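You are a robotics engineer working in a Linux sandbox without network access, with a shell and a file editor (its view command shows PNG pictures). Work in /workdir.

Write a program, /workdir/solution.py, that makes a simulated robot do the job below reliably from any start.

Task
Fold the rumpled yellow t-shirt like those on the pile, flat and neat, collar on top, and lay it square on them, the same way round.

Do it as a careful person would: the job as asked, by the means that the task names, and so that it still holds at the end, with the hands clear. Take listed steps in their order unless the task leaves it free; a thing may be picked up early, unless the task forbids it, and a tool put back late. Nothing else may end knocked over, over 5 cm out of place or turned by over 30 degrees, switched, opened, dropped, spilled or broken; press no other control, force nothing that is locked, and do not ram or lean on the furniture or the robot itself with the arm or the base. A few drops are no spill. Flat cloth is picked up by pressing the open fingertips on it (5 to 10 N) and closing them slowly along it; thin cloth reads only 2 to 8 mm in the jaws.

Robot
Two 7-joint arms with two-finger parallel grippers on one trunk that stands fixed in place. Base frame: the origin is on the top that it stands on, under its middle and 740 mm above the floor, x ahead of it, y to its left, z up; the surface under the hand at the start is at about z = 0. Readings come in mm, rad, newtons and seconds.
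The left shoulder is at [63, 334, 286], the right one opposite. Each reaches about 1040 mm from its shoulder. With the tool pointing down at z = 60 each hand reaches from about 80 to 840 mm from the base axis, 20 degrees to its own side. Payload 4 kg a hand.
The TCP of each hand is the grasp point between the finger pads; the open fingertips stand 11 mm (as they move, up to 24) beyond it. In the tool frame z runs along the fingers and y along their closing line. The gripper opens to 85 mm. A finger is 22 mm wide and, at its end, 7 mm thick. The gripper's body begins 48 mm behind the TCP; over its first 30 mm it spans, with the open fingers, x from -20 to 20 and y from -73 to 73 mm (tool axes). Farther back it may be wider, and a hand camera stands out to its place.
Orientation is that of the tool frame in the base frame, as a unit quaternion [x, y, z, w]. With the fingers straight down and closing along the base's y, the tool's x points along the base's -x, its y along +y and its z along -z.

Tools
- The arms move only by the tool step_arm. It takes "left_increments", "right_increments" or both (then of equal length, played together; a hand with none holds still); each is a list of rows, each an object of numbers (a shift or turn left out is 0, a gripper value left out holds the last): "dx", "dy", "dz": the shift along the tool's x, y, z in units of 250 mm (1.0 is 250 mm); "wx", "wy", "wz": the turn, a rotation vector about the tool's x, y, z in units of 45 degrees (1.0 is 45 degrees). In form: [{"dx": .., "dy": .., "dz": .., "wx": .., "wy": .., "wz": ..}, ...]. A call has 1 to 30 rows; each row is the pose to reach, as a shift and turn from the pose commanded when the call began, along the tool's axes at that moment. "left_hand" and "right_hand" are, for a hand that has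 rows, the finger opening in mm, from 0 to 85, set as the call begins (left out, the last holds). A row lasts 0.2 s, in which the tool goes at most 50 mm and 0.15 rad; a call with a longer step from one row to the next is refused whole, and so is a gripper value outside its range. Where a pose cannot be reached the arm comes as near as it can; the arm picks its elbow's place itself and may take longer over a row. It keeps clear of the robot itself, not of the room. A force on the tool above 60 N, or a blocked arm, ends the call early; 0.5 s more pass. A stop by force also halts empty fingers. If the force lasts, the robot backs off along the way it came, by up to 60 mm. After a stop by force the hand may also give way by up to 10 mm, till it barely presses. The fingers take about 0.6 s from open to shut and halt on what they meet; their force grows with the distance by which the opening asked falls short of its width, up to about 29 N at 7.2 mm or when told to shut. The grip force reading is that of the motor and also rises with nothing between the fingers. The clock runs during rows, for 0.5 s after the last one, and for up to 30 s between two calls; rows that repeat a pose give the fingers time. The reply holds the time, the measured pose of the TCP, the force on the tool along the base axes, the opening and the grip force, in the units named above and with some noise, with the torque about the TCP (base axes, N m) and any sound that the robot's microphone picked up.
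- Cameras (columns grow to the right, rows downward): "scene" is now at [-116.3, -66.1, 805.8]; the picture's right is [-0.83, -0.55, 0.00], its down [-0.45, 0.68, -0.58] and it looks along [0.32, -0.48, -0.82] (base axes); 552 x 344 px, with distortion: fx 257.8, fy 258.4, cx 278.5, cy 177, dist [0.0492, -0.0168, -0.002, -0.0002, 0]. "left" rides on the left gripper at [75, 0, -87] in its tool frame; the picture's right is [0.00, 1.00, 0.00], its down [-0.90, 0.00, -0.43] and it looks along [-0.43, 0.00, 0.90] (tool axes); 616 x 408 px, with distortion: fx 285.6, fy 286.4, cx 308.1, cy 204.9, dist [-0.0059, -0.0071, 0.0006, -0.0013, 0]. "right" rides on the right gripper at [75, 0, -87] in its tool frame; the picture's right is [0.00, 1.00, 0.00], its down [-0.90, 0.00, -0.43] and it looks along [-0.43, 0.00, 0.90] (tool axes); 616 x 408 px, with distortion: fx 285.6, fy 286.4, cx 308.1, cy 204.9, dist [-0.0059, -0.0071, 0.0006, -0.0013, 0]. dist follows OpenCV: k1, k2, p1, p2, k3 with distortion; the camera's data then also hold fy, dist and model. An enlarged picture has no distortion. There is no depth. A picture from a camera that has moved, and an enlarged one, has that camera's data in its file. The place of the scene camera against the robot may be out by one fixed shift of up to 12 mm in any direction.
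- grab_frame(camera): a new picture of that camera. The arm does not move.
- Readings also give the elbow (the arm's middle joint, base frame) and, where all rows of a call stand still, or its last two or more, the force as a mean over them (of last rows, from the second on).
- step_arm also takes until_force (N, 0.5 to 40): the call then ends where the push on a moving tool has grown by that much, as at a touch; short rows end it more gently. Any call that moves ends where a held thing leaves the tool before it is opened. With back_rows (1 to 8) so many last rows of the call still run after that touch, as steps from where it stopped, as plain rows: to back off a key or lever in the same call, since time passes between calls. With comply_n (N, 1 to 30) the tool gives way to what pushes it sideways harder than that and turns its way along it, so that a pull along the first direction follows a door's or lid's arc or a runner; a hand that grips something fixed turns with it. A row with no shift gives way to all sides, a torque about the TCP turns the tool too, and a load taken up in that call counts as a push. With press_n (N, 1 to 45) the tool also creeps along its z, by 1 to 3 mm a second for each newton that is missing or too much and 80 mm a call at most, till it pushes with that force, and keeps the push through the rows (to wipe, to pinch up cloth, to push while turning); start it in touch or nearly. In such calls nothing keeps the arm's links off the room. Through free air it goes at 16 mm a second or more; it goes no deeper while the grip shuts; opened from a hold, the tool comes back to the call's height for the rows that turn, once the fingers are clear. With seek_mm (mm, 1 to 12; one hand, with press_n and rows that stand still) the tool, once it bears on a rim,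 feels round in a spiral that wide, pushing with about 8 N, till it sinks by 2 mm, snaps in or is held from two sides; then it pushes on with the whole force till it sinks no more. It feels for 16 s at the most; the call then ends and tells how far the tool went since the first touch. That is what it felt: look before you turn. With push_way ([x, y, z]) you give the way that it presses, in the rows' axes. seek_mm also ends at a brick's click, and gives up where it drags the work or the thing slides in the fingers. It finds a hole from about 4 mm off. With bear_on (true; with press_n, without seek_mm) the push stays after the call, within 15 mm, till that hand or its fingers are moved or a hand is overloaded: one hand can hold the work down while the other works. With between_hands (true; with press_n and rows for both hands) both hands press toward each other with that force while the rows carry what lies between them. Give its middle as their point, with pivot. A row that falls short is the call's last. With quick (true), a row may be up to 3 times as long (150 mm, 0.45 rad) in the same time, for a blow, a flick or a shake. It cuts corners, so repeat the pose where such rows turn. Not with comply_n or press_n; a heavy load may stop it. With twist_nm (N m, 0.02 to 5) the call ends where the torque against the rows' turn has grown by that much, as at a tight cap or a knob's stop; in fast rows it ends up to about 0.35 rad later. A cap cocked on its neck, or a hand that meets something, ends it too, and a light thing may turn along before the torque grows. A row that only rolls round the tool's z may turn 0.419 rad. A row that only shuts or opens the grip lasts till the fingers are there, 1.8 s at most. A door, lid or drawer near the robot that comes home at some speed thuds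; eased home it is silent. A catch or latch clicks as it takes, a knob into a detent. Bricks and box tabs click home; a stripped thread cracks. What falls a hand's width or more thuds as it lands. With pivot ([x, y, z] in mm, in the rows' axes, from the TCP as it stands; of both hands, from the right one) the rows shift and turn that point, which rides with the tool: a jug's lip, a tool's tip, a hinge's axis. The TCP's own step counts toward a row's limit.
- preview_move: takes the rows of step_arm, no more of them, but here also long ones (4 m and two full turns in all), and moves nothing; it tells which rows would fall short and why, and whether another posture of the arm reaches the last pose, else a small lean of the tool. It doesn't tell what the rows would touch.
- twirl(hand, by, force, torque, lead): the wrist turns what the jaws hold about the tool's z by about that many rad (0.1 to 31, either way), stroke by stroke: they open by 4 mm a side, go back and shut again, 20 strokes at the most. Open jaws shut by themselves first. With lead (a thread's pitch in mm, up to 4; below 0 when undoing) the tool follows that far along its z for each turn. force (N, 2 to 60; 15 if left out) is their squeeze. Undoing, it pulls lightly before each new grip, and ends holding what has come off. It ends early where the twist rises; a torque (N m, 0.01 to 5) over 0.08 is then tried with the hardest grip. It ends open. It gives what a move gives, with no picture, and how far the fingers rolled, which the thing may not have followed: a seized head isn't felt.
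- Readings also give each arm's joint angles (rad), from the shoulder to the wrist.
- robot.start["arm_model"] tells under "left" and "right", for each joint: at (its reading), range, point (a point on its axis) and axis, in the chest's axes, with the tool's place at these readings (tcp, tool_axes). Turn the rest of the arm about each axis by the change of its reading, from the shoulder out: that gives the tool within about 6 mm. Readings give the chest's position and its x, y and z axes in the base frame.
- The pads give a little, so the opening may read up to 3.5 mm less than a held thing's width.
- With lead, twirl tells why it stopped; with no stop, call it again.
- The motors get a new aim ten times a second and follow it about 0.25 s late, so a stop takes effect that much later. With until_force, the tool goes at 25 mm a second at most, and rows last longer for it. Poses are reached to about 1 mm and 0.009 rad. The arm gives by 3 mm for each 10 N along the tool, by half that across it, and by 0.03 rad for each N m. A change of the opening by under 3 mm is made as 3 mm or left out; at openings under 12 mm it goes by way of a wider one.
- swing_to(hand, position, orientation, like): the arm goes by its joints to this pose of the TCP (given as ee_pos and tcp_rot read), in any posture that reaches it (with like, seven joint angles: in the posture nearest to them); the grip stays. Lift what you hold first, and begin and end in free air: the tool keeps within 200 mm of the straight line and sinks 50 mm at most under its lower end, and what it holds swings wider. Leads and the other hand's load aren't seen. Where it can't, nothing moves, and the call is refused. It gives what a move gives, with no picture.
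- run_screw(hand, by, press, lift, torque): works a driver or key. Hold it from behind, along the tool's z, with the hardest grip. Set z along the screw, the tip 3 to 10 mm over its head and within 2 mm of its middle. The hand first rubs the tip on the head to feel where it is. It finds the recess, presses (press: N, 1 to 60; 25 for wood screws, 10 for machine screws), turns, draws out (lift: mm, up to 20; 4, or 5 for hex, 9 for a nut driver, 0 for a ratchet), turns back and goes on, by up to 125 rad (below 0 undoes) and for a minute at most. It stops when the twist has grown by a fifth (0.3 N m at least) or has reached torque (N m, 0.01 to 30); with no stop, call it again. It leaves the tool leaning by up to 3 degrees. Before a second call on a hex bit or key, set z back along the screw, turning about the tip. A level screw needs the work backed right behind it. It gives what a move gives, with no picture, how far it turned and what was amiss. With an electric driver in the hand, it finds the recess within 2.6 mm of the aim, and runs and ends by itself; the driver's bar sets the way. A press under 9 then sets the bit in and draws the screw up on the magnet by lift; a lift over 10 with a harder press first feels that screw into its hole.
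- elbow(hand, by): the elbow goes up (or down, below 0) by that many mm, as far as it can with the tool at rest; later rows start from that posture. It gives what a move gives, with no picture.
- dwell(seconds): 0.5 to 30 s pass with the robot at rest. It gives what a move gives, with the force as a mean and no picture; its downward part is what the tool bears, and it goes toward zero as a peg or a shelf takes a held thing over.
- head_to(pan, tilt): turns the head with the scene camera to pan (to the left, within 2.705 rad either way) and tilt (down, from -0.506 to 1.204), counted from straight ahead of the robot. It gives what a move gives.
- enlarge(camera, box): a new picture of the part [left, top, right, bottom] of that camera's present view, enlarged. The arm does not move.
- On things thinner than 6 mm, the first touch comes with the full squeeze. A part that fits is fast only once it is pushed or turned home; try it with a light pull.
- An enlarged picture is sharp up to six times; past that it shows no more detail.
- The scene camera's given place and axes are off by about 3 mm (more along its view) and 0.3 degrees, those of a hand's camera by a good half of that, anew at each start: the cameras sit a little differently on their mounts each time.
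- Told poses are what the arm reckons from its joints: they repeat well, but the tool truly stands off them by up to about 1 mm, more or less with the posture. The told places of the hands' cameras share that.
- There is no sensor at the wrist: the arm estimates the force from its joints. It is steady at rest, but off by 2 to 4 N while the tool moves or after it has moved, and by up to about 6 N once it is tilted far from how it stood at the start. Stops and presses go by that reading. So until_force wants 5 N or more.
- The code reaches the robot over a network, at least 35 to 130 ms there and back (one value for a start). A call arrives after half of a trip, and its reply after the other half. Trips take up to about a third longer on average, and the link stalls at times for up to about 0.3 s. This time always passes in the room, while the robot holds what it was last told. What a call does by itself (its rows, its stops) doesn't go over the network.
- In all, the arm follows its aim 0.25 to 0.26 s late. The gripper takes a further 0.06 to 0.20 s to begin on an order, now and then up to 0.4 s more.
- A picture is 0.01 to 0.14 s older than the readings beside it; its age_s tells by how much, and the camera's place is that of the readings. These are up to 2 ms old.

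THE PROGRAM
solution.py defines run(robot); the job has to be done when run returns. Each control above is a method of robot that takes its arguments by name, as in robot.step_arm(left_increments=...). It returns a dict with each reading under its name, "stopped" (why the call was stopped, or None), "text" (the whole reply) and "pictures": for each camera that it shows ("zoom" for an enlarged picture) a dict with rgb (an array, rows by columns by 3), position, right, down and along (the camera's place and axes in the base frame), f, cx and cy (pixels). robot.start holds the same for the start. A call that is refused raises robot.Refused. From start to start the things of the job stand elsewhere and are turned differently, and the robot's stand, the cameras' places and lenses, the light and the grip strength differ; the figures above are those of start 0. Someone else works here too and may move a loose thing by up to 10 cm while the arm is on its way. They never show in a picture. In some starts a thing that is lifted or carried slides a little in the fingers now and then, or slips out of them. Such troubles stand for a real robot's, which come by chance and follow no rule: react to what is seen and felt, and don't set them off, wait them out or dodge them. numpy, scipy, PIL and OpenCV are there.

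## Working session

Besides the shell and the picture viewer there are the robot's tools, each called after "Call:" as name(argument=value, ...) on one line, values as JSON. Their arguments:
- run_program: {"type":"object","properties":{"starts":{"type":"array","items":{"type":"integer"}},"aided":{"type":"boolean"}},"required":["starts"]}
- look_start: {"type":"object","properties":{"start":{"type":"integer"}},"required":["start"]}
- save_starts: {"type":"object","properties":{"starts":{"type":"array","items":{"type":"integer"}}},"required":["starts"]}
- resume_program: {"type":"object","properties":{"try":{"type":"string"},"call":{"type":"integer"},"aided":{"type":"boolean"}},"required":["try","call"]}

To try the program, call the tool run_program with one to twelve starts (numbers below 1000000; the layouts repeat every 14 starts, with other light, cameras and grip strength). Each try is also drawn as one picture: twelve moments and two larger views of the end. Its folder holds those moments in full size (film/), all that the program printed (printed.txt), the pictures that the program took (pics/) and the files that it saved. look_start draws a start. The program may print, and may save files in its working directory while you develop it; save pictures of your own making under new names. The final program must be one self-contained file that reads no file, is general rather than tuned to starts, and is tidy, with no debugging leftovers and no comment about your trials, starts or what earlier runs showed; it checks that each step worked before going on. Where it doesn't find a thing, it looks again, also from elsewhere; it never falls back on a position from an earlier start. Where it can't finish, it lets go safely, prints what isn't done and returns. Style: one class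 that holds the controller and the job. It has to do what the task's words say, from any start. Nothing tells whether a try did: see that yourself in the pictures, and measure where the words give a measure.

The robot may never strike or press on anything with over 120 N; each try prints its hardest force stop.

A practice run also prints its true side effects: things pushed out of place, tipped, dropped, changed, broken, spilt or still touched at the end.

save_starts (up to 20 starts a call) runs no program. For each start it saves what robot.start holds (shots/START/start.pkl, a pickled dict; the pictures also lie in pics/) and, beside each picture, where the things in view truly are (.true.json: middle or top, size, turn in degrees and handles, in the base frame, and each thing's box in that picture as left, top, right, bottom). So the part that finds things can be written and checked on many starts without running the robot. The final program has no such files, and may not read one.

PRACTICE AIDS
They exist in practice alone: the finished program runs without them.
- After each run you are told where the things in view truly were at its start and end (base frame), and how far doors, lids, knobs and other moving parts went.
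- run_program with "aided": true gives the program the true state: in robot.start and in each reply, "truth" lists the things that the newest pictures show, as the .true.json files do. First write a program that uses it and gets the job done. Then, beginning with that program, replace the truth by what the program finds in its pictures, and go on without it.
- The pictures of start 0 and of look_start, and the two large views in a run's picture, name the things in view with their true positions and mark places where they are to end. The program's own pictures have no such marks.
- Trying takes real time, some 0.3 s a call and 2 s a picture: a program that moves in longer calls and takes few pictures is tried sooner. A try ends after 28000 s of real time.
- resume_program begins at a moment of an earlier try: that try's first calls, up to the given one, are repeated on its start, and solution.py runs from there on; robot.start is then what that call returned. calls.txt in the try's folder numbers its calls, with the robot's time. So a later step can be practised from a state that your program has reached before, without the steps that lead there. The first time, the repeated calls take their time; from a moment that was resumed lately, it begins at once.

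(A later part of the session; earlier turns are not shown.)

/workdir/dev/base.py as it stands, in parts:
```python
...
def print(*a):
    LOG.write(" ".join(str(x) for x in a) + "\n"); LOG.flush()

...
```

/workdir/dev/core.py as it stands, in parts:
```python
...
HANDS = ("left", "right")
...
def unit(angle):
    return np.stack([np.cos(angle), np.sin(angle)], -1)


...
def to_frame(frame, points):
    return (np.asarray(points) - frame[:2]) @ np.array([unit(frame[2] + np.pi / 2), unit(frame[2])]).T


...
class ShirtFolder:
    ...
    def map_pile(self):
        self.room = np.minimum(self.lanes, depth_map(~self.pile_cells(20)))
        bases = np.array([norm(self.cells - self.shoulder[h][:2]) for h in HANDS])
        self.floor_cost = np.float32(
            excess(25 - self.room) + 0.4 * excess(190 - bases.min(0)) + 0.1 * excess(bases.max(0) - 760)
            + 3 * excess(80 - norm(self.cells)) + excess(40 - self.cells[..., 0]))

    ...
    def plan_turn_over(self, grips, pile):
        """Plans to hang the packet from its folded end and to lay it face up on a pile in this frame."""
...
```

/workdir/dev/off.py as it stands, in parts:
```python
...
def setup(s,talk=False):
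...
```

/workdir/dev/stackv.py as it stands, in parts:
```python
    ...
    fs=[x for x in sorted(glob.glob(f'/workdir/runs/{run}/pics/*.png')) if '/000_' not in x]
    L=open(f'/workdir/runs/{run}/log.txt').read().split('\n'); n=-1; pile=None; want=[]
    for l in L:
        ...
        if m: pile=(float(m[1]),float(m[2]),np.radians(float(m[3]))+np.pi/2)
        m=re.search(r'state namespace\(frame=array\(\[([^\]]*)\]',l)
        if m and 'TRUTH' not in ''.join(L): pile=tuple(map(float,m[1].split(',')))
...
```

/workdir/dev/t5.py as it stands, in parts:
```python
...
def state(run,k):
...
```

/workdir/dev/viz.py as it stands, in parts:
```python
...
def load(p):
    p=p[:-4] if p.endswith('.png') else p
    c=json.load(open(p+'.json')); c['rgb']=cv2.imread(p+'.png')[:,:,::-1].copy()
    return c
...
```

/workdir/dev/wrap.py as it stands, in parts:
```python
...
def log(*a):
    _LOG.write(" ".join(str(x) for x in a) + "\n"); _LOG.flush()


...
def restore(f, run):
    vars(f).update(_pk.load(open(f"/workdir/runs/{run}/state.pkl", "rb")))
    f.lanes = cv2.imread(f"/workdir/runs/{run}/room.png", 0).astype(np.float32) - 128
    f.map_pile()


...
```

View /workdir/v/s.png

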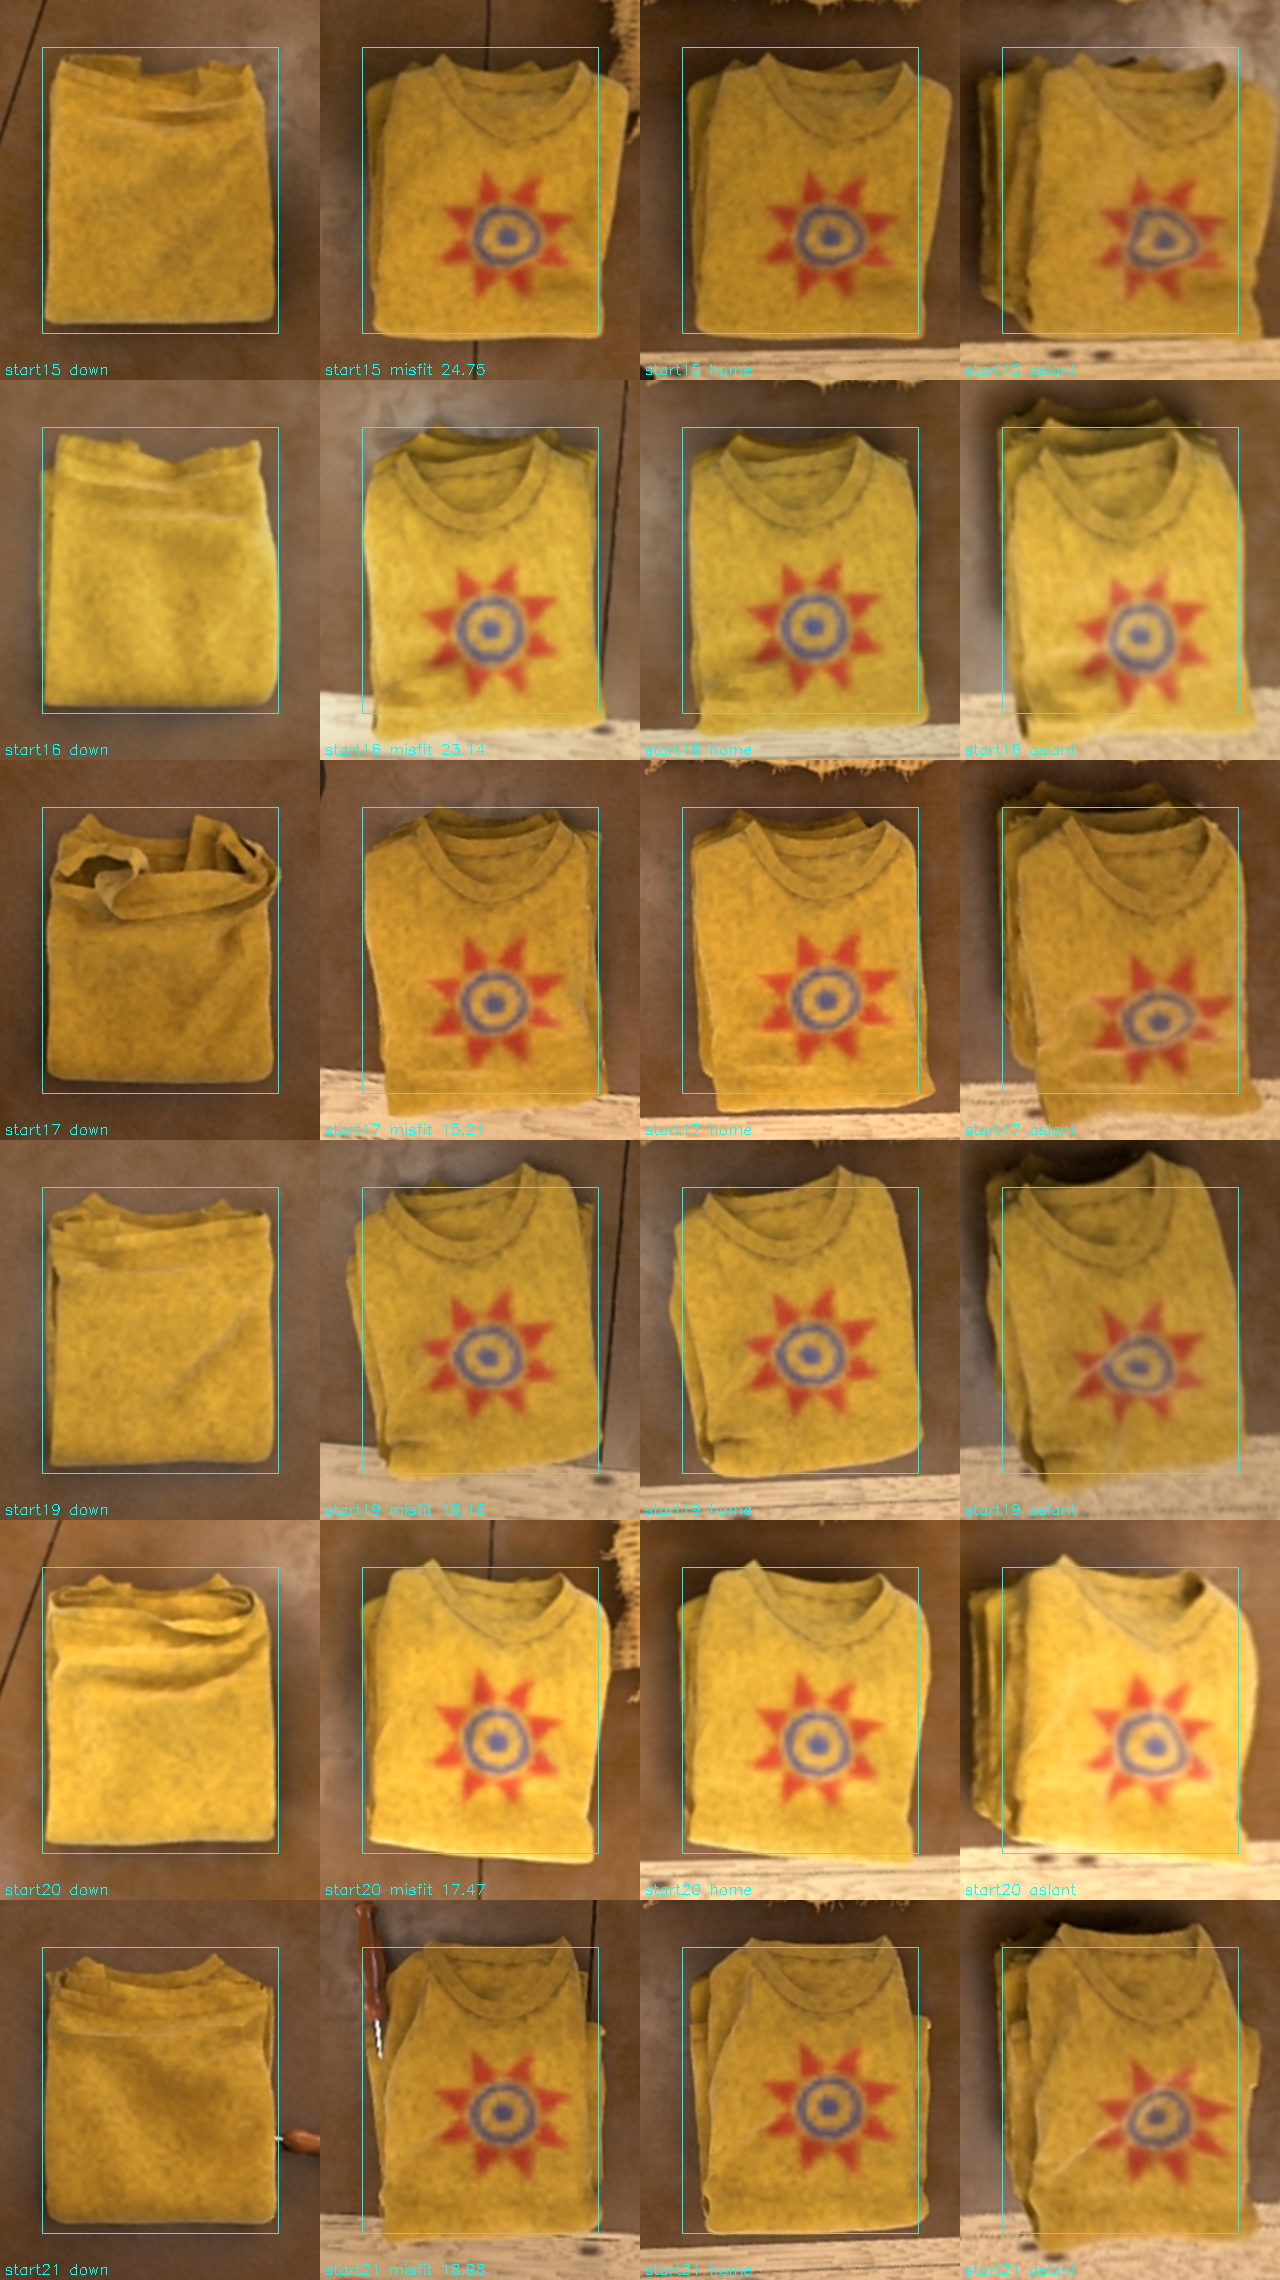

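```bash
cd /workdir; for s in 15 16 17 19 20 21; do echo "=== $s"; awk '/> turn_over/{p=1} p{print} /< misfit/{exit}' runs/033_start$s/log.txt | grep -v NOTE | cut -c1-330 | grep -E 'turn_over|step|poses|state' | sed -E 's/ g=[0-9.]+//g' | head -16; grep 'state' runs/033_start$s/log.txt | tail -3 | head -2 | cut -c1-200; done
```

```text
=== 15
[668s 2526r] > turn_over ({area=35988.00 box=((310.49, -138.06), (184.39, 213.00), 17.53) middle=[ 311.64 -132.64] squareness=0.92 ink=0.00}, [ 310.49 -138.06   -1.26])
  #254 [679.5] step 7 {'quick': True, 'left_hand': 44.0, 'right_hand': 44.0} |l [357, -28, 108] F=[-0.8, -1.8, -2.1] w=44.1 j=[1.0, 0.6, 0.5, 1.8, -0.6, 0.9, -0.5] |r [207, -77, 108] F=[-0.1, -2.5, 1.0] w=44.5 j=[1.3, 0.3, -0.0, 2.4, 0.7, 0.5, -1.6] 
  #255 [680.8] step 3 {} |l [358, -27, 28] F=[0.5, -0.8, 0.0] w=44.5 j=[0.9, 0.8, 0.4, 1.8, -0.8, 0.8, -0.3] |r [208, -76, 28] F=[0.3, -1.3, 1.2] w=44.5 j=[1.4, 0.6, 0.1, 2.4, 0.8, 0.2, -1.8] 
  #256 [682.1] step 3 {'press_n': 7} |l [358, -28, 27] F=[-0.6, 2.3, 9.0] w=44.8 j=[0.9, 0.8, 0.4, 1.8, -0.8, 0.8, -0.3] |r [209, -77, 26] F=[-0.3, -1.5, 6.5] w=44.8 j=[1.4, 0.6, 0.2, 2.4, 0.9, 0.2, -1.8] 
  #257 [684.5] step 2 {'press_n': 7, 'left_hand': 0.0, 'right_hand': 0.0} |l [358, -29, 29] F=[0.1, -2.3, 7.9] w=7.6 j=[0.9, 0.8, 0.4, 1.8, -0.8, 0.8, -0.3] |r [209, -78, 31] F=[2.4, -3.3, 8.6] w=8.0 j=[1.4, 0.6, 0.1, 2.4, 0.8, 0.2, -1.8] 
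   poses {'left': array([357.51, -26.83,  28.  ,   3.45,  -0.23,  -0.2 ]), 'right': array([208.84, -76.31,  28.  ,   3.45,   0.24,  -0.05])}
  #258 [689.8] step 23 {} |l [513, -370, 142] F=[-1.2, 0.5, -0.1] w=7.2 j=[0.9, 1.2, 0.3, 0.6, -0.8, 1.0, -0.6] |r [360, -390, 148] F=[1.6, -0.7, -0.3] w=7.2 j=[1.5, -0.4, 1.8, 2.4, 0.4, 0.4, 0.0] 
  #259 [692.2] step 4 {} |l [512, -424, 98] F=[-2.2, -0.5, -0.6] w=7.2 j=[1.0, 1.3, 0.4, 0.5, -0.7, 0.9, -0.7] |r [362, -445, 105] F=[0.0, -1.2, 0.2] w=7.2 j=[1.7, -0.5, 2.1, 2.4, 0.6, 0.3, 0.1] 
  #260 [694.4] step 2 {'left_hand': 26.0, 'right_hand': 26.0} |l [511, -424, 99] F=[-1.0, -1.0, -0.1] w=26.2 j=[1.0, 1.3, 0.4, 0.5, -0.7, 0.9, -0.7] |r [361, -445, 105] F=[-0.3, -1.1, 1.3] w=25.8 j=[1.7, -0.5, 2.1, 2.4, 0.6, 0.3, 0.1] 
  #261 [695.8] step 3 {} |l [509, -425, 179] F=[0.3, -1.9, 1.1] w=26.2 j=[1.2, 1.1, 0.5, 0.6, -0.7, 0.8, -0.8] |r [362, -445, 185] F=[-0.5, -0.7, -1.2] w=25.8 j=[1.3, -0.4, 1.6, 2.3, 0.3, 0.6, 0.2] 
  #262 [700.1] step 10 {'quick': True} |l [154, 168, 539] F=[-0.5, -1.5, 0.3] w=26.2 j=[1.8, -0.5, 0.2, 1.5, 0.3, 1.9, -1.5] |r [234, -394, 538] F=[1.8, -0.2, 0.5] w=25.8 j=[0.6, -0.5, 0.3, 1.4, 0.3, 1.9, -0.1] 
  #265 [711.9] step 2 {'quick': True, 'right_hand': 85.0} |r [309, -360, 400] F=[0.4, -1.0, 2.0] w=85.1 j=[-0.1, -0.6, 0.0, 2.1, 0.0, 1.1, 0.0] 
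  #266 [712.7] step 1 {} |r [309, -360, 400] F=[0.2, -1.2, 2.4] w=85.1 j=[-0.1, -0.6, 0.0, 2.1, 0.0, 1.1, 0.0] 
  #268 [714.2] step 2 {'quick': True} |r [249, -353, 540] F=[2.3, -1.9, 0.6] w=85.1 j=[-0.1, -0.4, 0.0, 1.5, 0.0, 1.8, 0.0] 
   state namespace(frame=array([ 455.  , -506.  ,    1.57]), size=array([184.41, 222.74]), top=35.57721326821491, ink=4948.0, emblem=array([  0.97, -36.44])) [244.   168.    -1.31] [306.   2.]
   state namespace(frame=array([ 699.  , -492.  ,    1.57]), size=array([184.41, 222.74]), top=35.57721326821491, ink=4948.0, emblem=array([  0.97, -36.44])) [244.   168.    -1.31] [306.   2.]
=== 16
[512s 1797r] > turn_over ({area=37268.00 box=((456.15, 190.07), (214.75, 190.48), 32.23) middle=[451.33 191.08] squareness=0.91 ink=0.00}, [456.15 190.07   0.56])
  #207 [525.5] step 7 {'quick': True, 'left_hand': 44.0, 'right_hand': 44.0} |l [336, 208, 108] F=[-0.7, 0.9, 0.7] w=43.9 j=[0.7, 0.3, 0.3, 2.4, -0.2, 0.3, 0.8] |r [426, 69, 108] F=[-0.8, 0.1, -1.9] w=43.9 j=[0.7, 0.7, 0.2, 1.7, -0.8, 0.8, -1.0] 
  #208 [526.6] step 3 {} |l [338, 203, 28] F=[-0.3, 1.4, 2.6] w=43.9 j=[0.8, 0.6, 0.4, 2.3, -0.2, 0.3, 0.7] |r [426, 68, 28] F=[0.2, 1.8, -0.1] w=43.9 j=[0.6, 0.8, 0.1, 1.7, -0.9, 0.7, -0.8] 
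  #209 [527.8] step 3 {'press_n': 7} |l [338, 203, 26] F=[-2.0, 1.0, 6.2] w=43.9 j=[0.8, 0.6, 0.4, 2.3, -0.2, 0.3, 0.7] |r [426, 69, 26] F=[0.1, -2.5, 7.9] w=44.4 j=[0.6, 0.9, 0.1, 1.7, -0.9, 0.7, -0.8] 
  #210 [533.5] step 2 {'press_n': 7, 'left_hand': 0.0, 'right_hand': 0.0} |l [340, 203, 32] F=[2.4, 0.1, 7.1] w=7.9 j=[0.8, 0.6, 0.4, 2.3, -0.2, 0.3, 0.7] |r [426, 72, 27] F=[0.4, 1.2, 8.8] w=7.9 j=[0.6, 0.9, 0.1, 1.7, -1.0, 0.7, -0.8] 
  #211 [534.7] step 3 {} |l [339, 203, 34] F=[1.4, -0.1, 1.9] w=7.7 j=[0.8, 0.6, 0.4, 2.3, -0.2, 0.3, 0.7] |r [425, 72, 28] F=[0.5, 2.3, 1.6] w=7.9 j=[0.6, 0.9, 0.1, 1.7, -0.9, 0.7, -0.8] 
   poses {'left': array([338.21, 203.17,  28.  ,   2.13,   0.06,   0.12]), 'right': array([426.16,  67.74,  28.  ,   2.13,  -0.16,   0.48])}
  #212 [540.0] step 24 {} |l [700, 418, 145] F=[0.1, -0.3, 0.0] w=7.2 j=[-0.1, 0.9, 0.3, 1.1, -0.4, 1.1, 1.9] |r [706, 253, 142] F=[0.6, 2.0, -3.1] w=7.7 j=[0.9, 1.2, 0.5, 0.6, -0.6, 0.8, -2.0] 
  #213 [541.4] step 4 {} |l [754, 422, 101] F=[-0.6, 0.3, 0.5] w=7.2 j=[-0.1, 1.1, 0.3, 0.8, -0.4, 1.2, 1.9] |r [757, 258, 98] F=[0.8, 1.7, -2.6] w=7.7 j=[0.8, 1.3, 0.5, 0.6, -0.6, 0.6, -2.0] 
  #214 [542.8] step 2 {'left_hand': 26.0, 'right_hand': 26.0} |l [754, 422, 101] F=[-0.2, 1.4, 0.0] w=25.9 j=[-0.1, 1.1, 0.3, 0.8, -0.4, 1.2, 1.9] |r [758, 258, 99] F=[1.6, 0.7, -2.7] w=25.7 j=[0.8, 1.3, 0.5, 0.6, -0.6, 0.6, -2.0] 
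  #215 [543.9] step 3 {} |l [754, 423, 181] F=[-0.3, 0.8, -1.0] w=25.9 j=[-0.1, 1.0, 0.3, 0.7, -0.4, 1.4, 1.8] |r [758, 258, 179] F=[2.1, 1.6, -3.1] w=25.7 j=[0.8, 1.2, 0.6, 0.5, -0.6, 0.8, -2.1] 
  #216 [547.5] step 9 {'quick': True} |l [247, 353, 539] F=[-0.1, 0.4, -0.1] w=25.9 j=[0.2, -0.4, 0.1, 1.4, 0.1, 1.8, 1.4] |r [204, -210, 538] F=[0.9, 2.4, -2.5] w=25.7 j=[1.4, -0.5, 0.3, 1.5, 0.1, 1.8, -2.5] 
  #219 [563.1] step 4 {'quick': True, 'left_hand': 85.0} |l [569, 336, 399] F=[-0.6, 0.2, 0.4] w=85.2 j=[-0.0, -0.0, -0.0, 1.9, -0.0, 0.5, 0.0] 
  #220 [563.8] step 1 {} |l [568, 336, 399] F=[-0.6, 0.3, 0.2] w=85.2 j=[-0.0, -0.0, -0.0, 1.9, -0.0, 0.5, 0.0] 
  #222 [566.5] step 4 {'quick': True} |l [250, 332, 540] F=[-1.1, 0.2, 0.6] w=85.2 j=[-0.0, -0.4, 0.0, 1.5, -0.0, 1.8, 0.0] 
   state namespace(frame=array([699.06, 337.81,  -3.06]), size=array([186.36, 224.1 ]), top=35.95936299090864, ink=5212.0, emblem=array([  0.82, -37.1 ])) [186.    24.     0.56] [398. 128.]
   state namespace(frame=array([691.61, 683.4 ,  -3.1 ]), size=array([186.36, 224.1 ]), top=35.95936299090864, ink=5212.0, emblem=array([  0.82, -37.1 ])) [186.    24.     0.56] [398. 128.]
=== 17
[625s 2275r] > turn_over ({area=34480.00 box=((409.89, 195.08), (210.62, 180.86), 42.84) middle=[405.78 189.7 ] squareness=0.91 ink=0.00}, [409.89 195.08   0.75])
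  #259 [636.6] step 7 {'quick': True, 'left_hand': 44.0, 'right_hand': 44.0} |l [296, 189, 108] F=[-1.1, 1.3, 1.0] w=43.9 j=[0.8, 0.2, 0.2, 2.4, 0.1, 0.4, 0.1] |r [400, 75, 108] F=[-0.3, -0.4, -0.3] w=43.6 j=[0.8, 0.7, 0.3, 1.7, -0.8, 0.9, -0.9] 
  #260 [637.8] step 3 {} |l [298, 186, 28] F=[-1.5, -0.2, 2.4] w=43.9 j=[0.8, 0.6, 0.2, 2.4, 0.1, 0.3, 0.0] |r [399, 74, 28] F=[0.1, -0.9, -0.6] w=43.9 j=[0.7, 0.9, 0.1, 1.7, -0.9, 0.8, -0.7] 
  #261 [638.9] step 3 {'press_n': 7} |l [298, 187, 26] F=[-1.2, 0.7, 4.4] w=43.9 j=[0.8, 0.6, 0.2, 2.4, 0.1, 0.3, 0.0] |r [400, 75, 27] F=[0.9, -4.2, 6.8] w=43.9 j=[0.7, 0.9, 0.1, 1.7, -0.9, 0.8, -0.7] 
  #262 [640.8] step 2 {'press_n': 7, 'left_hand': 0.0, 'right_hand': 0.0} |l [299, 187, 30] F=[1.0, 1.0, 8.8] w=6.8 j=[0.8, 0.6, 0.2, 2.4, 0.1, 0.3, 0.0] |r [399, 76, 27] F=[1.2, -1.2, 6.7] w=6.8 j=[0.7, 0.9, 0.1, 1.7, -0.9, 0.8, -0.7] 
   poses {'left': array([297.08, 187.21,  28.  ,   2.32,   0.04,   0.13]), 'right': array([399.66,  73.96,  28.  ,   2.32,  -0.25,   0.44])}
  #263 [647.2] step 24 {} |l [708, 317, 150] F=[-1.5, -0.3, -0.2] w=6.5 j=[-0.2, 1.0, -0.3, 0.8, -0.0, 1.4, 1.5] |r [716, 163, 150] F=[0.4, 0.3, -1.1] w=6.5 j=[0.7, 1.2, 0.6, 0.5, -0.6, 1.1, -1.9] 
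  #264 [648.8] step 4 {} |l [759, 322, 106] F=[-1.0, -0.3, -1.2] w=6.5 j=[-0.3, 1.1, -0.4, 0.8, -0.0, 1.1, 1.6] |r [768, 169, 107] F=[0.2, -0.9, -0.5] w=6.5 j=[0.7, 1.3, 0.6, 0.5, -0.6, 0.9, -1.9] 
  #265 [650.9] step 2 {'left_hand': 26.0, 'right_hand': 26.0} |l [759, 322, 105] F=[-1.9, 1.7, 0.6] w=26.4 j=[-0.3, 1.1, -0.4, 0.8, -0.0, 1.1, 1.6] |r [768, 169, 106] F=[0.0, -0.4, -0.4] w=25.6 j=[0.7, 1.3, 0.6, 0.5, -0.6, 0.9, -1.9] 
  #266 [652.1] step 3 {} |l [760, 318, 185] F=[-2.0, 0.3, -0.2] w=26.4 j=[-0.1, 1.0, -0.3, 0.7, 0.1, 1.3, 1.4] |r [769, 166, 186] F=[-0.3, 0.2, 0.1] w=25.6 j=[0.7, 1.1, 0.5, 0.6, -0.7, 0.9, -1.8] 
  #267 [655.9] step 9 {'quick': True} |l [247, 329, 538] F=[-2.5, 0.1, 0.6] w=26.4 j=[-0.3, -0.4, -0.1, 1.4, -0.1, 1.8, 1.6] |r [210, -222, 537] F=[0.0, 0.1, -0.7] w=25.6 j=[1.3, -0.5, 0.1, 1.5, 0.3, 1.9, -2.5] 
  #270 [671.8] step 4 {'quick': True, 'left_hand': 85.0} |l [579, 256, 400] F=[-3.2, 1.1, 0.9] w=84.8 j=[0.1, 0.0, 0.0, 1.9, -0.0, 0.5, 0.0] 
  #271 [672.6] step 1 {} |l [579, 256, 400] F=[-3.1, 1.1, 0.6] w=84.8 j=[0.1, 0.0, 0.0, 1.9, -0.0, 0.5, 0.0] 
  #273 [674.7] step 4 {'quick': True} |l [247, 303, 540] F=[-1.9, -0.1, 0.0] w=84.8 j=[0.1, -0.5, 0.0, 1.5, -0.0, 1.8, 0.0] 
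   state namespace(frame=array([706.88, 238.38,  -3.04]), size=array([184.63, 222.7 ]), top=38.86666148094561, ink=5272.0, emblem=array([  1.81, -37.83])) [182.    -8.     0.69] [396. 132.]
   state namespace(frame=array([685.29, 689.35,  -3.09]), size=array([184.63, 222.7 ]), top=38.86666148094561, ink=5272.0, emblem=array([  1.81, -37.83])) [182.    -8.     0.69] [396. 132.]
=== 19
[481s 1640r] > turn_over ({area=35332.00 box=((465.35, 173.11), (215.06, 181.11), 35.54) middle=[459. 168.] squareness=0.91 ink=0.00}, [465.35 173.11   0.62])
  #192 [495.0] step 7 {'quick': True, 'left_hand': 44.0, 'right_hand': 44.0} |l [347, 179, 107] F=[-0.8, 0.7, -1.5] w=44.0 j=[0.8, 0.3, 0.3, 2.4, -0.1, 0.3, 0.6] |r [439, 55, 108] F=[0.4, -0.9, -1.9] w=43.5 j=[0.7, 0.7, 0.2, 1.6, -0.7, 0.9, -1.0] 
  #193 [496.2] step 3 {} |l [349, 176, 28] F=[-0.8, 0.7, 0.9] w=44.0 j=[0.8, 0.6, 0.3, 2.3, -0.1, 0.2, 0.5] |r [439, 56, 29] F=[-1.7, 0.7, -2.6] w=43.5 j=[0.7, 0.8, 0.2, 1.7, -0.8, 0.7, -0.9] 
  #194 [497.4] step 3 {'press_n': 7} |l [349, 177, 26] F=[-0.7, 0.7, 4.2] w=44.5 j=[0.8, 0.6, 0.3, 2.3, -0.1, 0.2, 0.5] |r [440, 56, 27] F=[-2.4, -3.6, 7.2] w=44.8 j=[0.7, 0.8, 0.2, 1.7, -0.8, 0.7, -0.9] 
  #195 [499.3] step 2 {'press_n': 7, 'left_hand': 0.0, 'right_hand': 0.0} |l [352, 176, 30] F=[1.6, 1.1, 8.6] w=8.5 j=[0.8, 0.6, 0.3, 2.3, -0.1, 0.2, 0.5] |r [440, 58, 28] F=[0.3, 1.4, 6.0] w=8.0 j=[0.7, 0.8, 0.2, 1.7, -0.8, 0.7, -0.9] 
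   poses {'left': array([348.69, 176.55,  28.  ,   2.19,   0.1 ,   0.07]), 'right': array([439.05,  55.24,  28.  ,   2.19,  -0.11,   0.35])}
  #196 [506.0] step 25 {} |l [696, 408, 141] F=[-1.0, -2.0, -0.1] w=7.5 j=[-0.3, 0.9, -0.2, 1.1, -0.0, 1.1, 1.7] |r [706, 253, 139] F=[2.3, 1.5, -1.7] w=7.2 j=[0.9, 1.2, 0.5, 0.7, -0.7, 0.8, -1.9] 
  #197 [507.3] step 4 {} |l [751, 414, 98] F=[0.5, -1.7, -0.5] w=7.5 j=[-0.3, 1.1, -0.2, 0.8, 0.0, 1.1, 1.7] |r [758, 258, 96] F=[1.7, 0.8, 1.5] w=7.2 j=[0.8, 1.3, 0.5, 0.6, -0.6, 0.6, -2.0] 
  #198 [509.5] step 2 {'left_hand': 26.0, 'right_hand': 26.0} |l [751, 414, 97] F=[0.1, -0.4, -0.3] w=25.5 j=[-0.3, 1.1, -0.2, 0.8, 0.0, 1.1, 1.7] |r [757, 258, 96] F=[0.6, -0.5, 0.1] w=26.0 j=[0.8, 1.3, 0.5, 0.6, -0.6, 0.6, -2.0] 
  #199 [511.5] step 3 {} |l [752, 414, 176] F=[0.5, 0.0, -1.2] w=25.5 j=[-0.3, 1.0, -0.2, 0.7, 0.0, 1.3, 1.6] |r [758, 258, 176] F=[1.4, 0.3, 0.7] w=26.0 j=[0.8, 1.2, 0.6, 0.5, -0.6, 0.8, -2.0] 
  #200 [514.5] step 9 {'quick': True} |l [243, 350, 536] F=[0.9, -0.6, 1.6] w=25.5 j=[-0.3, -0.4, -0.0, 1.4, -0.1, 1.8, 1.7] |r [204, -213, 538] F=[0.4, -0.4, -2.4] w=26.0 j=[1.4, -0.5, 0.3, 1.5, 0.1, 1.8, -2.5] 
  #203 [530.4] step 4 {'quick': True, 'left_hand': 85.0} |l [569, 332, 399] F=[0.7, 1.2, 0.1] w=85.2 j=[-0.0, -0.0, 0.0, 1.9, -0.0, 0.5, 0.0] 
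  #204 [531.3] step 1 {} |l [569, 332, 399] F=[0.9, 1.0, -0.4] w=85.2 j=[-0.0, -0.0, 0.0, 1.9, -0.0, 0.5, 0.0] 
  #206 [534.0] step 4 {'quick': True} |l [251, 331, 541] F=[-0.4, 0.3, -1.3] w=85.2 j=[-0.0, -0.4, 0.0, 1.5, -0.0, 1.8, 0.0] 
   state namespace(frame=array([699.39, 331.64,  -3.04]), size=array([186.59, 224.4 ]), top=31.908777407758752, ink=5300.0, emblem=array([  1.06, -37.86])) [198.   24.    0.5] [396. 132.]
   state namespace(frame=array([682.34, 674.62,  -3.  ]), size=array([186.59, 224.4 ]), top=31.908777407758752, ink=5300.0, emblem=array([  1.06, -37.86])) [198.   24.    0.5] [396. 132.]
=== 20
[543s 1813r] > turn_over ({area=35676.00 box=((313.04, -80.74), (183.48, 214.96), 19.60) middle=[310.42 -70.93] squareness=0.90 ink=0.00}, [313.04 -80.74  -1.23])
  #213 [554.4] step 6 {'quick': True, 'left_hand': 44.0, 'right_hand': 44.0} |l [354, 32, 109] F=[0.0, -1.5, 0.3] w=43.7 j=[0.9, 0.6, 0.4, 1.9, -0.6, 0.9, -0.5] |r [207, -24, 108] F=[0.6, 0.6, 0.4] w=44.5 j=[1.2, 0.4, -0.3, 2.2, 0.7, 0.6, -1.7] 
  #214 [555.6] step 3 {} |l [354, 31, 29] F=[-0.5, 0.5, 1.1] w=43.7 j=[0.8, 0.7, 0.3, 2.0, -0.7, 0.7, -0.3] |r [207, -24, 28] F=[0.7, 1.2, -0.1] w=44.5 j=[1.4, 0.6, -0.0, 2.3, 1.0, 0.4, -2.1] 
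  #215 [556.8] step 3 {'press_n': 7} |l [354, 31, 27] F=[0.1, -0.2, 6.2] w=44.0 j=[0.8, 0.7, 0.3, 2.0, -0.7, 0.6, -0.3] |r [207, -23, 26] F=[-0.7, 0.9, 6.6] w=45.1 j=[1.4, 0.6, -0.0, 2.3, 1.1, 0.4, -2.1] 
  #216 [559.3] step 2 {'press_n': 7, 'left_hand': 0.0, 'right_hand': 0.0} |l [355, 29, 30] F=[-0.1, -1.4, 8.9] w=9.2 j=[0.8, 0.7, 0.3, 2.0, -0.7, 0.7, -0.3] |r [208, -24, 28] F=[2.1, 1.0, 7.6] w=5.6 j=[1.4, 0.6, -0.0, 2.3, 1.0, 0.4, -2.0] 
   poses {'left': array([354.1 ,  31.52,  28.  ,   3.48,  -0.16,  -0.18]), 'right': array([207.18, -23.08,  28.  ,   3.48,   0.3 ,  -0.02])}
  #217 [565.2] step 22 {} |l [499, -342, 142] F=[1.1, -0.3, -1.5] w=8.4 j=[1.0, 1.2, 0.3, 0.5, -0.6, 1.2, -0.8] |r [347, -364, 143] F=[1.7, 1.2, 0.3] w=5.6 j=[0.2, 0.1, 0.7, 2.5, -0.8, 0.5, 1.2] 
  #218 [566.6] step 4 {} |l [501, -395, 98] F=[0.7, 0.6, -1.6] w=8.4 j=[1.0, 1.2, 0.3, 0.5, -0.7, 1.0, -0.7] |r [348, -418, 99] F=[1.5, 1.3, 0.0] w=5.6 j=[-0.1, 0.3, 0.6, 2.5, -1.2, 0.6, 1.8] 
  #219 [568.0] step 2 {'left_hand': 26.0, 'right_hand': 26.0} |l [501, -394, 98] F=[1.1, 0.8, -0.7] w=26.3 j=[1.0, 1.2, 0.3, 0.5, -0.7, 1.0, -0.7] |r [348, -418, 99] F=[1.4, 1.3, 0.3] w=26.3 j=[-0.1, 0.3, 0.6, 2.5, -1.2, 0.5, 1.8] 
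  #220 [569.5] step 3 {} |l [498, -395, 177] F=[0.6, 0.2, -0.9] w=26.3 j=[1.0, 1.1, 0.3, 0.7, -0.6, 0.9, -0.7] |r [349, -418, 180] F=[0.5, 0.0, -0.7] w=26.3 j=[0.1, 0.1, 0.8, 2.4, -0.6, 0.7, 1.1] 
  #221 [574.8] step 10 {'quick': True} |l [154, 170, 538] F=[1.0, -0.8, -0.9] w=26.3 j=[1.7, -0.5, 0.2, 1.5, 0.2, 1.8, -1.5] |r [239, -384, 536] F=[0.2, -0.1, -0.6] w=26.3 j=[0.2, -0.5, 0.2, 1.5, 0.1, 1.8, 0.1] 
  #224 [584.9] step 2 {'quick': True, 'right_hand': 85.0} |r [300, -340, 400] F=[0.8, 0.6, 0.0] w=85.1 j=[-0.0, -0.5, 0.0, 2.0, 0.0, 1.2, 0.0] 
  #225 [585.7] step 1 {} |r [300, -340, 400] F=[1.0, 0.6, 0.0] w=85.1 j=[-0.0, -0.5, 0.0, 2.0, 0.0, 1.2, 0.0] 
  #227 [587.1] step 2 {'quick': True} |r [250, -338, 540] F=[2.3, 1.3, 0.8] w=85.1 j=[-0.0, -0.5, 0.0, 1.5, 0.0, 1.8, 0.0] 
   state namespace(frame=array([ 443.89, -497.23,    1.51]), size=array([187., 225.]), top=32.46917988043661, ink=4828.0, emblem=array([ -0.6 , -36.85])) [214.   216.    -1.25] [306.  -2.]
   state namespace(frame=array([ 677.37, -498.28,    1.45]), size=array([187., 225.]), top=32.46917988043661, ink=4828.0, emblem=array([ -0.6 , -36.85])) [214.   216.    -1.25] [306.  -2.]
=== 21
[664s 2650r] > turn_over ({area=36204.00 box=((440.19, 180.97), (212.46, 185.00), 34.62) middle=[435.15 175.46] squareness=0.92 ink=0.00}, [440.19 180.97   0.6 ])
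  #275 [677.0] step 7 {'quick': True, 'left_hand': 44.0, 'right_hand': 44.0} |l [322, 194, 108] F=[-1.8, 0.8, 0.6] w=44.0 j=[0.8, 0.2, 0.4, 2.5, -0.1, 0.3, 0.6] |r [412, 61, 108] F=[0.6, 0.9, -1.8] w=44.3 j=[0.8, 0.7, 0.3, 1.7, -0.7, 0.8, -1.0] 
  #276 [678.1] step 3 {} |l [323, 192, 28] F=[-1.0, 1.2, 1.0] w=44.0 j=[0.8, 0.6, 0.3, 2.4, -0.2, 0.2, 0.6] |r [410, 62, 28] F=[0.4, 0.8, -0.6] w=44.3 j=[0.8, 0.8, 0.2, 1.8, -0.8, 0.6, -1.0] 
  #277 [679.3] step 3 {'press_n': 7} |l [323, 191, 26] F=[-0.7, 1.9, 6.0] w=44.3 j=[0.8, 0.6, 0.3, 2.4, -0.2, 0.1, 0.6] |r [411, 64, 27] F=[-0.2, -2.7, 8.1] w=45.3 j=[0.8, 0.8, 0.2, 1.8, -0.8, 0.6, -1.0] 
  #278 [681.2] step 2 {'press_n': 7, 'left_hand': 0.0, 'right_hand': 0.0} |l [324, 191, 31] F=[0.4, 1.9, 9.7] w=8.1 j=[0.8, 0.6, 0.3, 2.4, -0.2, 0.2, 0.6] |r [412, 65, 27] F=[-0.3, 1.0, 6.2] w=7.1 j=[0.8, 0.8, 0.2, 1.8, -0.8, 0.6, -1.0] 
   poses {'left': array([322.77, 191.21,  28.  ,   2.18,   0.1 ,   0.07]), 'right': array([410.63,  62.5 ,  28.  ,   2.18,  -0.06,   0.3 ])}
  #279 [687.5] step 24 {} |l [652, 438, 148] F=[-1.3, -0.6, -0.4] w=6.8 j=[-0.2, 0.9, 0.1, 1.1, -0.2, 1.3, 1.8] |r [659, 276, 145] F=[1.0, 1.7, -2.9] w=6.8 j=[0.9, 1.2, 0.5, 0.5, -0.7, 1.0, -2.0] 
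  #280 [689.0] step 4 {} |l [707, 443, 105] F=[-1.5, -1.4, 0.6] w=6.8 j=[-0.2, 1.1, 0.1, 0.8, -0.2, 1.4, 1.8] |r [711, 280, 103] F=[1.7, 1.6, -2.4] w=6.8 j=[0.9, 1.3, 0.5, 0.5, -0.7, 0.8, -2.0] 
  #281 [691.1] step 2 {'left_hand': 26.0, 'right_hand': 26.0} |l [707, 443, 106] F=[-1.3, -0.3, -0.1] w=26.0 j=[-0.2, 1.1, 0.1, 0.8, -0.2, 1.4, 1.8] |r [711, 280, 102] F=[2.2, 0.8, -1.5] w=26.0 j=[0.9, 1.3, 0.5, 0.5, -0.7, 0.8, -2.0] 
  #282 [692.4] step 3 {} |l [708, 443, 186] F=[0.2, 0.4, -0.1] w=26.0 j=[-0.2, 1.0, 0.1, 0.6, -0.2, 1.5, 1.7] |r [709, 280, 182] F=[1.4, -0.8, -2.0] w=25.7 j=[1.0, 1.1, 0.6, 0.7, -0.6, 0.7, -2.0] 
  #283 [696.3] step 10 {'quick': True} |l [242, 360, 537] F=[-1.2, 1.4, -0.3] w=26.0 j=[-0.0, -0.4, 0.1, 1.4, 0.0, 1.8, 1.6] |r [194, -199, 539] F=[1.2, -0.6, -2.0] w=25.7 j=[1.4, -0.4, 0.1, 1.5, 0.3, 1.9, -2.7] 
  #286 [712.9] step 3 {'quick': True, 'left_hand': 85.0} |l [521, 351, 399] F=[-2.5, 0.9, -0.4] w=85.2 j=[-0.0, -0.1, 0.0, 1.9, -0.0, 0.6, 0.0] 
  #287 [713.6] step 1 {} |l [521, 351, 400] F=[-2.4, 1.0, -0.5] w=85.2 j=[-0.0, -0.1, 0.0, 1.9, -0.0, 0.6, 0.0] 
  #289 [715.5] step 3 {'quick': True} |l [249, 339, 540] F=[-1.0, 0.4, -1.9] w=85.2 j=[-0.0, -0.5, 0.0, 1.5, -0.0, 1.8, 0.0] 
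   state namespace(frame=array([651.97, 357.83,  -3.06]), size=array([183., 221.]), top=38.57507424242317, ink=5096.0, emblem=array([ -0.64, -37.39])) [182.    -8.     0.69] [394. 140.]
   state namespace(frame=array([632.46, 689.8 ,   3.11]), size=array([183., 221.]), top=38.57507424242317, ink=5096.0, emblem=array([ -0.64, -37.39])) [182.    -8.     0.69] [394. 140.]
```

```bash
cd /workdir; head -c 1500 runs/033_start19/calls.txt; ls runs/033_start19 | head -30; sed -n 1,80p dev/smoke.py
```

```text
1 1.1 s dwell
2 4.6 s step_arm
3 13.4 s swing_to
4 22.0 s swing_to
5 23.3 s head_to
6 23.4 s grab_frame
7 25.8 s swing_to
8 28.2 s swing_to
9 29.7 s step_arm
10 30.5 s step_arm
11 30.5 s grab_frame
12 32.0 s step_arm
13 33.0 s swing_to
14 34.4 s step_arm
15 35.2 s step_arm
16 35.2 s grab_frame
17 36.7 s step_arm
18 56.4 s swing_to
19 57.4 s step_arm
20 58.2 s step_arm
21 58.2 s grab_frame
22 60.0 s step_arm
23 68.4 s swing_to
24 70.8 s step_arm
25 72.0 s step_arm
26 73.7 s step_arm
27 75.7 s step_arm
28 83.0 s step_arm
29 85.0 s step_arm
30 87.8 s step_arm
31 89.2 s step_arm
32 92.3 s step_arm
33 99.5 s swing_to
34 100.8 s step_arm
35 101.5 s step_arm
36 101.6 s grab_frame
37 102.5 s step_arm
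38 104.3 s swing_to
39 105.1 s step_arm
40 105.9 s step_arm
41 106.0 s grab_frame
42 106.8 s step_arm
43 109.6 s swing_to
44 113.8 s swing_to
45 117.0 s step_arm
46 118.2 s step_arm
47 119.4 s step_arm
48 121.8 s step_arm
49 125.5 s step_arm
50 127.5 s step_arm
51 128.3 s step_arm
52 134.5 s step_arm
53 136.8 s step_arm
54 138.0 s step_arm
55 141.5 s step_arm
56 151.1 s swing_to
57 154.1 s swing_to
58 155.4 s step_arm
59 156.2 s step_arm
60 156.2 s grab_frame
61 157.2 s step_arm
62 159.0 s swing_to
63 159.9 s step_arm
64 160.6 s step_arm
65 160.8 s grab_frame
66 161.5 s step_arm
67 167.1 s swing_to
68 173.8 s swing_to
69 177.3 s step_arm
70 179.3 s step_arm
71 180.9 s step_arm
72 186.7 s step_arm
73 187.9 s step_arm
74 191.7 s step_arm
75 194.4 s step_arm
76 195.2 s step_arm
77 200.8 s scalls.txt
film
film.png
log.txt
pics
printed.txt
room.png
shot01.png
shot02.png
shot03.png
shot04.png
shot05.png
shot06.png
shot07.png
shot08.png
shot09.png
solution.py
state.pkl
import sys; sys.path.insert(0,'dev')
from off import *
class Kin:
    class Refused(Exception): pass
    def __init__(s,start):
        s.start=start; s.r=dict(start); s.r['stopped']=None; s.r['text']=''; s.n=0
    def out(s): s.n+=1; return dict(s.r)
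    def dwell(s,**k): return s.out()
    def swing_to(s,hand,position,orientation,like):
        s.r[hand+'_ee_pos']=position; s.r[hand+'_tcp_rot']=orientation; return s.out()
    def step_arm(s,**k):
        for h in HANDS:
            rows=k.get(h+'_increments')
            if not rows: continue
            assert 1<=len(rows)<=30
            a=np.array([[r[c] for c in ('dx','dy','dz','wx','wy','wz')] for r in rows])*([250]*3+[np.pi/4]*3)
            b=np.vstack([np.zeros(6),a]); q=3 if k.get('quick') else 1
            assert norm(np.diff(b[:,:3],axis=0)).max()<=50*q,'long row'
            R=Rotation.from_rotvec(b[:,3:]); assert (R[:-1].inv()*R[1:]).magnitude().max()<=0.15*q,'turn row'
            T=Rotation.from_quat(s.r[h+'_tcp_rot'])
            s.r[h+'_ee_pos']=(np.array(s.r[h+'_ee_pos'])+T.apply(a[-1,:3])).tolist(); s.r[h+'_tcp_rot']=(T*R[-1]).as_quat().tolist()
            if h+'_hand' in k: s.r[h+'_width']=max(k[h+'_hand'],3); s.r[h+'_gripper_force']=25 if k[h+'_hand']<1 else 0
        return s.out()
def synth(f,poly,ink=0,emblem=None):
    mask=np.zeros(GRID[::-1],np.uint8); cv2.fillPoly(mask,[np.round((poly-ORIGIN)/CELL).astype(np.int32)],1)
    c=cv2.findContours(mask,cv2.RETR_EXTERNAL,cv2.CHAIN_APPROX_NONE)[0][0]; outline=ORIGIN+CELL*c[:,0]; box=cv2.minAreaRect(outline.astype(np.float32))
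    return SimpleNamespace(mask=mask,outline=outline,area=mask.sum()*4,box=box,view=np.dstack([mask*200.]*3),middle=np.array(cv2.minEnclosingCircle(outline.astype(np.float32))[0]),squareness=mask.sum()*4/np.prod(box[1]),ink=ink,emblem=emblem,depth=depth_map(mask))
WORK={0:(184,216,-1.19),4:(150,248,-1.25),11:(246,224,-1.25),2:(184,8,0.56),7:(184,24,0.5)}
if __name__=='__main__':
  for s in map(int,sys.argv[1:]):
    f,heap,pic=setup(s); f.robot=Kin(f.robot.start); f.reply=f.robot.dwell()
    f.work=np.array(WORK[s],float); f.work_middle=to_table(f.work,(0,200)); f.withdraw()
    rect=np.array([(-1,-1),(1,-1),(1,1),(-1,1)])*[94.5,114.5]
    seq=[lambda:synth(f,to_table(f.work,f.pattern()))]*4+[lambda:synth(f,to_table(f.work,f.pattern(94))),lambda:synth(f,to_table(f.work,f.pattern(94,94))),
         lambda:synth(f,to_table(f.work,rect+[0,315])),lambda:synth(f,to_table(np.array([*f.shirt_at,f.toward]),rect),3000,f.shirt_at)]
    f.find_shirt=lambda *a:seq.pop(0)()
    cp=f.check_packet
    def check(t): f.toward=t; return cp(t)
    f.check_packet=check
    fo=f.fold
    def fold(plan,o,w): print('  fold',w,round(plan.cost,1),list(plan.poses),round(time.time()-t0)); fo(plan,o,w)
    f.fold=fold
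    t0=time.time()
    f.flat_enough=lambda fl,lift:(print('  flaws',fl),lift>=3)[1] or seq.insert(0,seq[0])
    f.find_shirt=lambda *a:seq[0]()
    sh=f.spread_out(); print(s,'spread',round(time.time()-t0),f.robot.n)
    seq=seq[-4:]; f.find_shirt=lambda *a:seq.pop(0)()
    strip=f.fold_sides(*sh); p=f.turn_over(*f.fold_in_half(*strip)); print('  packet at',p[1],'pile',f.pile.frame); f.stack(*p); print(s,'done',round(time.time()-t0),f.robot.n)
```

```bash
cd /workdir; export OMP_NUM_THREADS=1; cat dev/off.py; cat > dev/t15.py <<'E'
import sys,re; sys.path.insert(0,'dev')
from smoke import *
for s in (15,16,17,19,20,21):
    run=f'033_start{s}'
    f,heap,pic=setup(s%14)
    vars(f).update(pickle.load(open(f'runs/{run}/state.pkl','rb')))
    f.lanes=cv2.imread(f'runs/{run}/room.png',0).astype(np.float32)-128
    L=open(f'runs/{run}/log.txt').read()
    a=L[:L.index('> turn_over')]; b=L[L.index('> turn_over'):]
    f.pile.frame=np.array(re.findall(r'state namespace\(frame=array\(\[([^\]]*)\]',a)[-1].split(','),float); f.map_pile()
    ps=[np.array(x.split(','),float) for x in re.findall(r'array\(\[([^\]]*)\]',re.search(r'poses .*',b)[0])]
    grips={h:(*(p[:2]+20*p[4:]),28,p[3]-np.pi/2) for h,p in zip(HANDS,ps)}
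    plan=f.plan_turn_over(grips,f.pile.frame)
    print(s,'cost',round(plan.cost,1),f.pile.frame)
    fr=f.pile.frame; R=np.array([unit(fr[2]+np.pi/2),unit(fr[2])])
    for h in HANDS:
        print(' ',h,[ (np.round(R@plan.poses[h][plan.marks[k]][4:],2).tolist()) for k in (-8,-7,-6,-5,-4)], to_frame(fr,plan.poses[h][plan.marks[-4]][:2]).round())
E
python3 dev/t15.py
```

```text
import sys,pickle,time; sys.path.insert(0,'/workdir/dev')
from viz import *
import core
from core import *
np.set_printoptions(precision=2,suppress=True,linewidth=200)
class Fake:
    def __init__(s,n): s.start=pickle.load(open(f'/workdir/shots/{n%14}/start.pkl','rb'))
    def dwell(s,**k): return s.start
def setup(s,talk=False):
    f=ShirtFolder(Fake(s))
    pic=load(sorted(glob.glob(f'/workdir/runs/009_start{s}/pics/*_scene.png'))[-1])
    th=f.yellow_things(pic,30)
    if talk: print(s,[(np.round(t.middle),int(t.area),round(float(t.squareness),2),t.ink) for t in th])
    pile=max(th,key=lambda t:t.ink); heap=min(th,key=lambda t:t.ink)
    fr,size=f.packet_frame(pile,bearing(np.array(pile.box[0])-pile.emblem))
    tr=json.load(open(f'/workdir/shots/{s}/pics/000_scene.true.json'))['things']
    fr[:2]=[o for o in tr if o['name'].startswith('folded')][0]['centre'][:2]
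    f.pile=SimpleNamespace(frame=fr,size=np.array([185.,223]),top=38,ink=4700,emblem=np.array([0,-35.]))
    if talk: print(fr,size)
    f.map_table(pic,heap); f.shirt_at=heap.middle
    return f,heap,pic
def up(v,x0=-150,x1=990,y0=-800,y1=860):
    i=lambda a,o:int((a-o)/2)
    return np.ascontiguousarray(v[i(y0,-1000):i(y1,-1000),i(x0,-250):i(x1,-250)].transpose(1,0,2)[::-1,::-1])
def px(p): return tuple(int(round(a)) for a in (np.asarray(p)[:2]-ORIGIN)/CELL)Traceback (most recent call last):
  File "/workdir/dev/t15.py", line 5, in <module>
    f,heap,pic=setup(s%14)
               ~~~~~^^^^^^
  File "/workdir/dev/off.py", line 11, in setup
    pic=load(sorted(glob.glob(f'/workdir/runs/009_start{s}/pics/*_scene.png'))[-1])
             ~~~~~~~~~~~~~~~~~~~~~~~~~~~~~~~~~~~~~~~~~~~~~~~~~~~~~~~~~~~~~~~~~^^^^
IndexError: list index out of range
```

```bash
cd /workdir; export OMP_NUM_THREADS=1; ls runs | grep 009; sed -i 's/f,heap,pic=setup(s%14)/f,heap,pic=setup(0 if s%14 in (1,6) else 2)/' dev/t15.py; python3 dev/t15.py
```

```text
009_start0
009_start11
009_start2
009_start4
009_start5
009_start7
15 cost 53.7 [ 438.11 -376.59    1.61]
  left [[0.01, -0.3], [0.01, -0.3], [0.01, -0.3], [0.02, -0.6], [-0.13, -0.61]] [-71. -52.]
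  right [[-0.31, 0.14], [-0.31, 0.14], [-0.31, 0.14], [-0.31, 0.14], [-0.31, 0.14]] [ 80. -67.]
16 cost 45.0 [699.06 337.81  -3.06]
  left [[0.0, 0.0], [0.0, 0.0], [0.0, 0.0], [0.0, 0.0], [0.0, 0.0]] [-77. -65.]
  right [[-0.29, -0.17], [-0.29, -0.17], [-0.27, -0.32], [-0.41, -0.49], [-0.4, -0.63]] [ 85. -52.]
17 cost 42.7 [706.88 238.38  -3.04]
  left [[0.15, 0.02], [0.15, 0.02], [0.15, 0.02], [0.0, 0.0], [0.0, 0.0]] [-72. -64.]
  right [[-0.13, -0.16], [-0.13, -0.16], [-0.13, -0.16], [-0.27, -0.33], [-0.25, -0.48]] [ 77. -55.]
19 cost 47.7 [699.39 331.64  -3.04]
  left [[0.0, 0.0], [0.0, 0.0], [0.0, 0.0], [0.0, 0.0], [0.0, 0.0]] [-72. -65.]
  right [[-0.28, -0.18], [-0.28, -0.18], [-0.27, -0.33], [-0.4, -0.49], [-0.39, -0.64]] [ 80. -52.]
20 cost 49.7 [ 425.41 -345.71    1.61]
  left [[0.16, -0.29], [0.16, -0.29], [0.16, -0.29], [0.02, -0.45], [0.02, -0.6]] [-74. -54.]
  right [[-0.31, 0.14], [-0.31, 0.14], [-0.31, 0.14], [-0.31, 0.14], [-0.31, 0.14]] [ 80. -68.]
21 cost 42.2 [651.97 357.83  -3.06]
  left [[0.0, 0.0], [0.0, 0.0], [0.0, 0.0], [0.0, 0.0], [0.0, 0.0]] [-75. -64.]
  right [[-0.29, -0.17], [-0.29, -0.17], [-0.29, -0.17], [-0.42, -0.34], [-0.41, -0.49]] [ 83. -54.]
```

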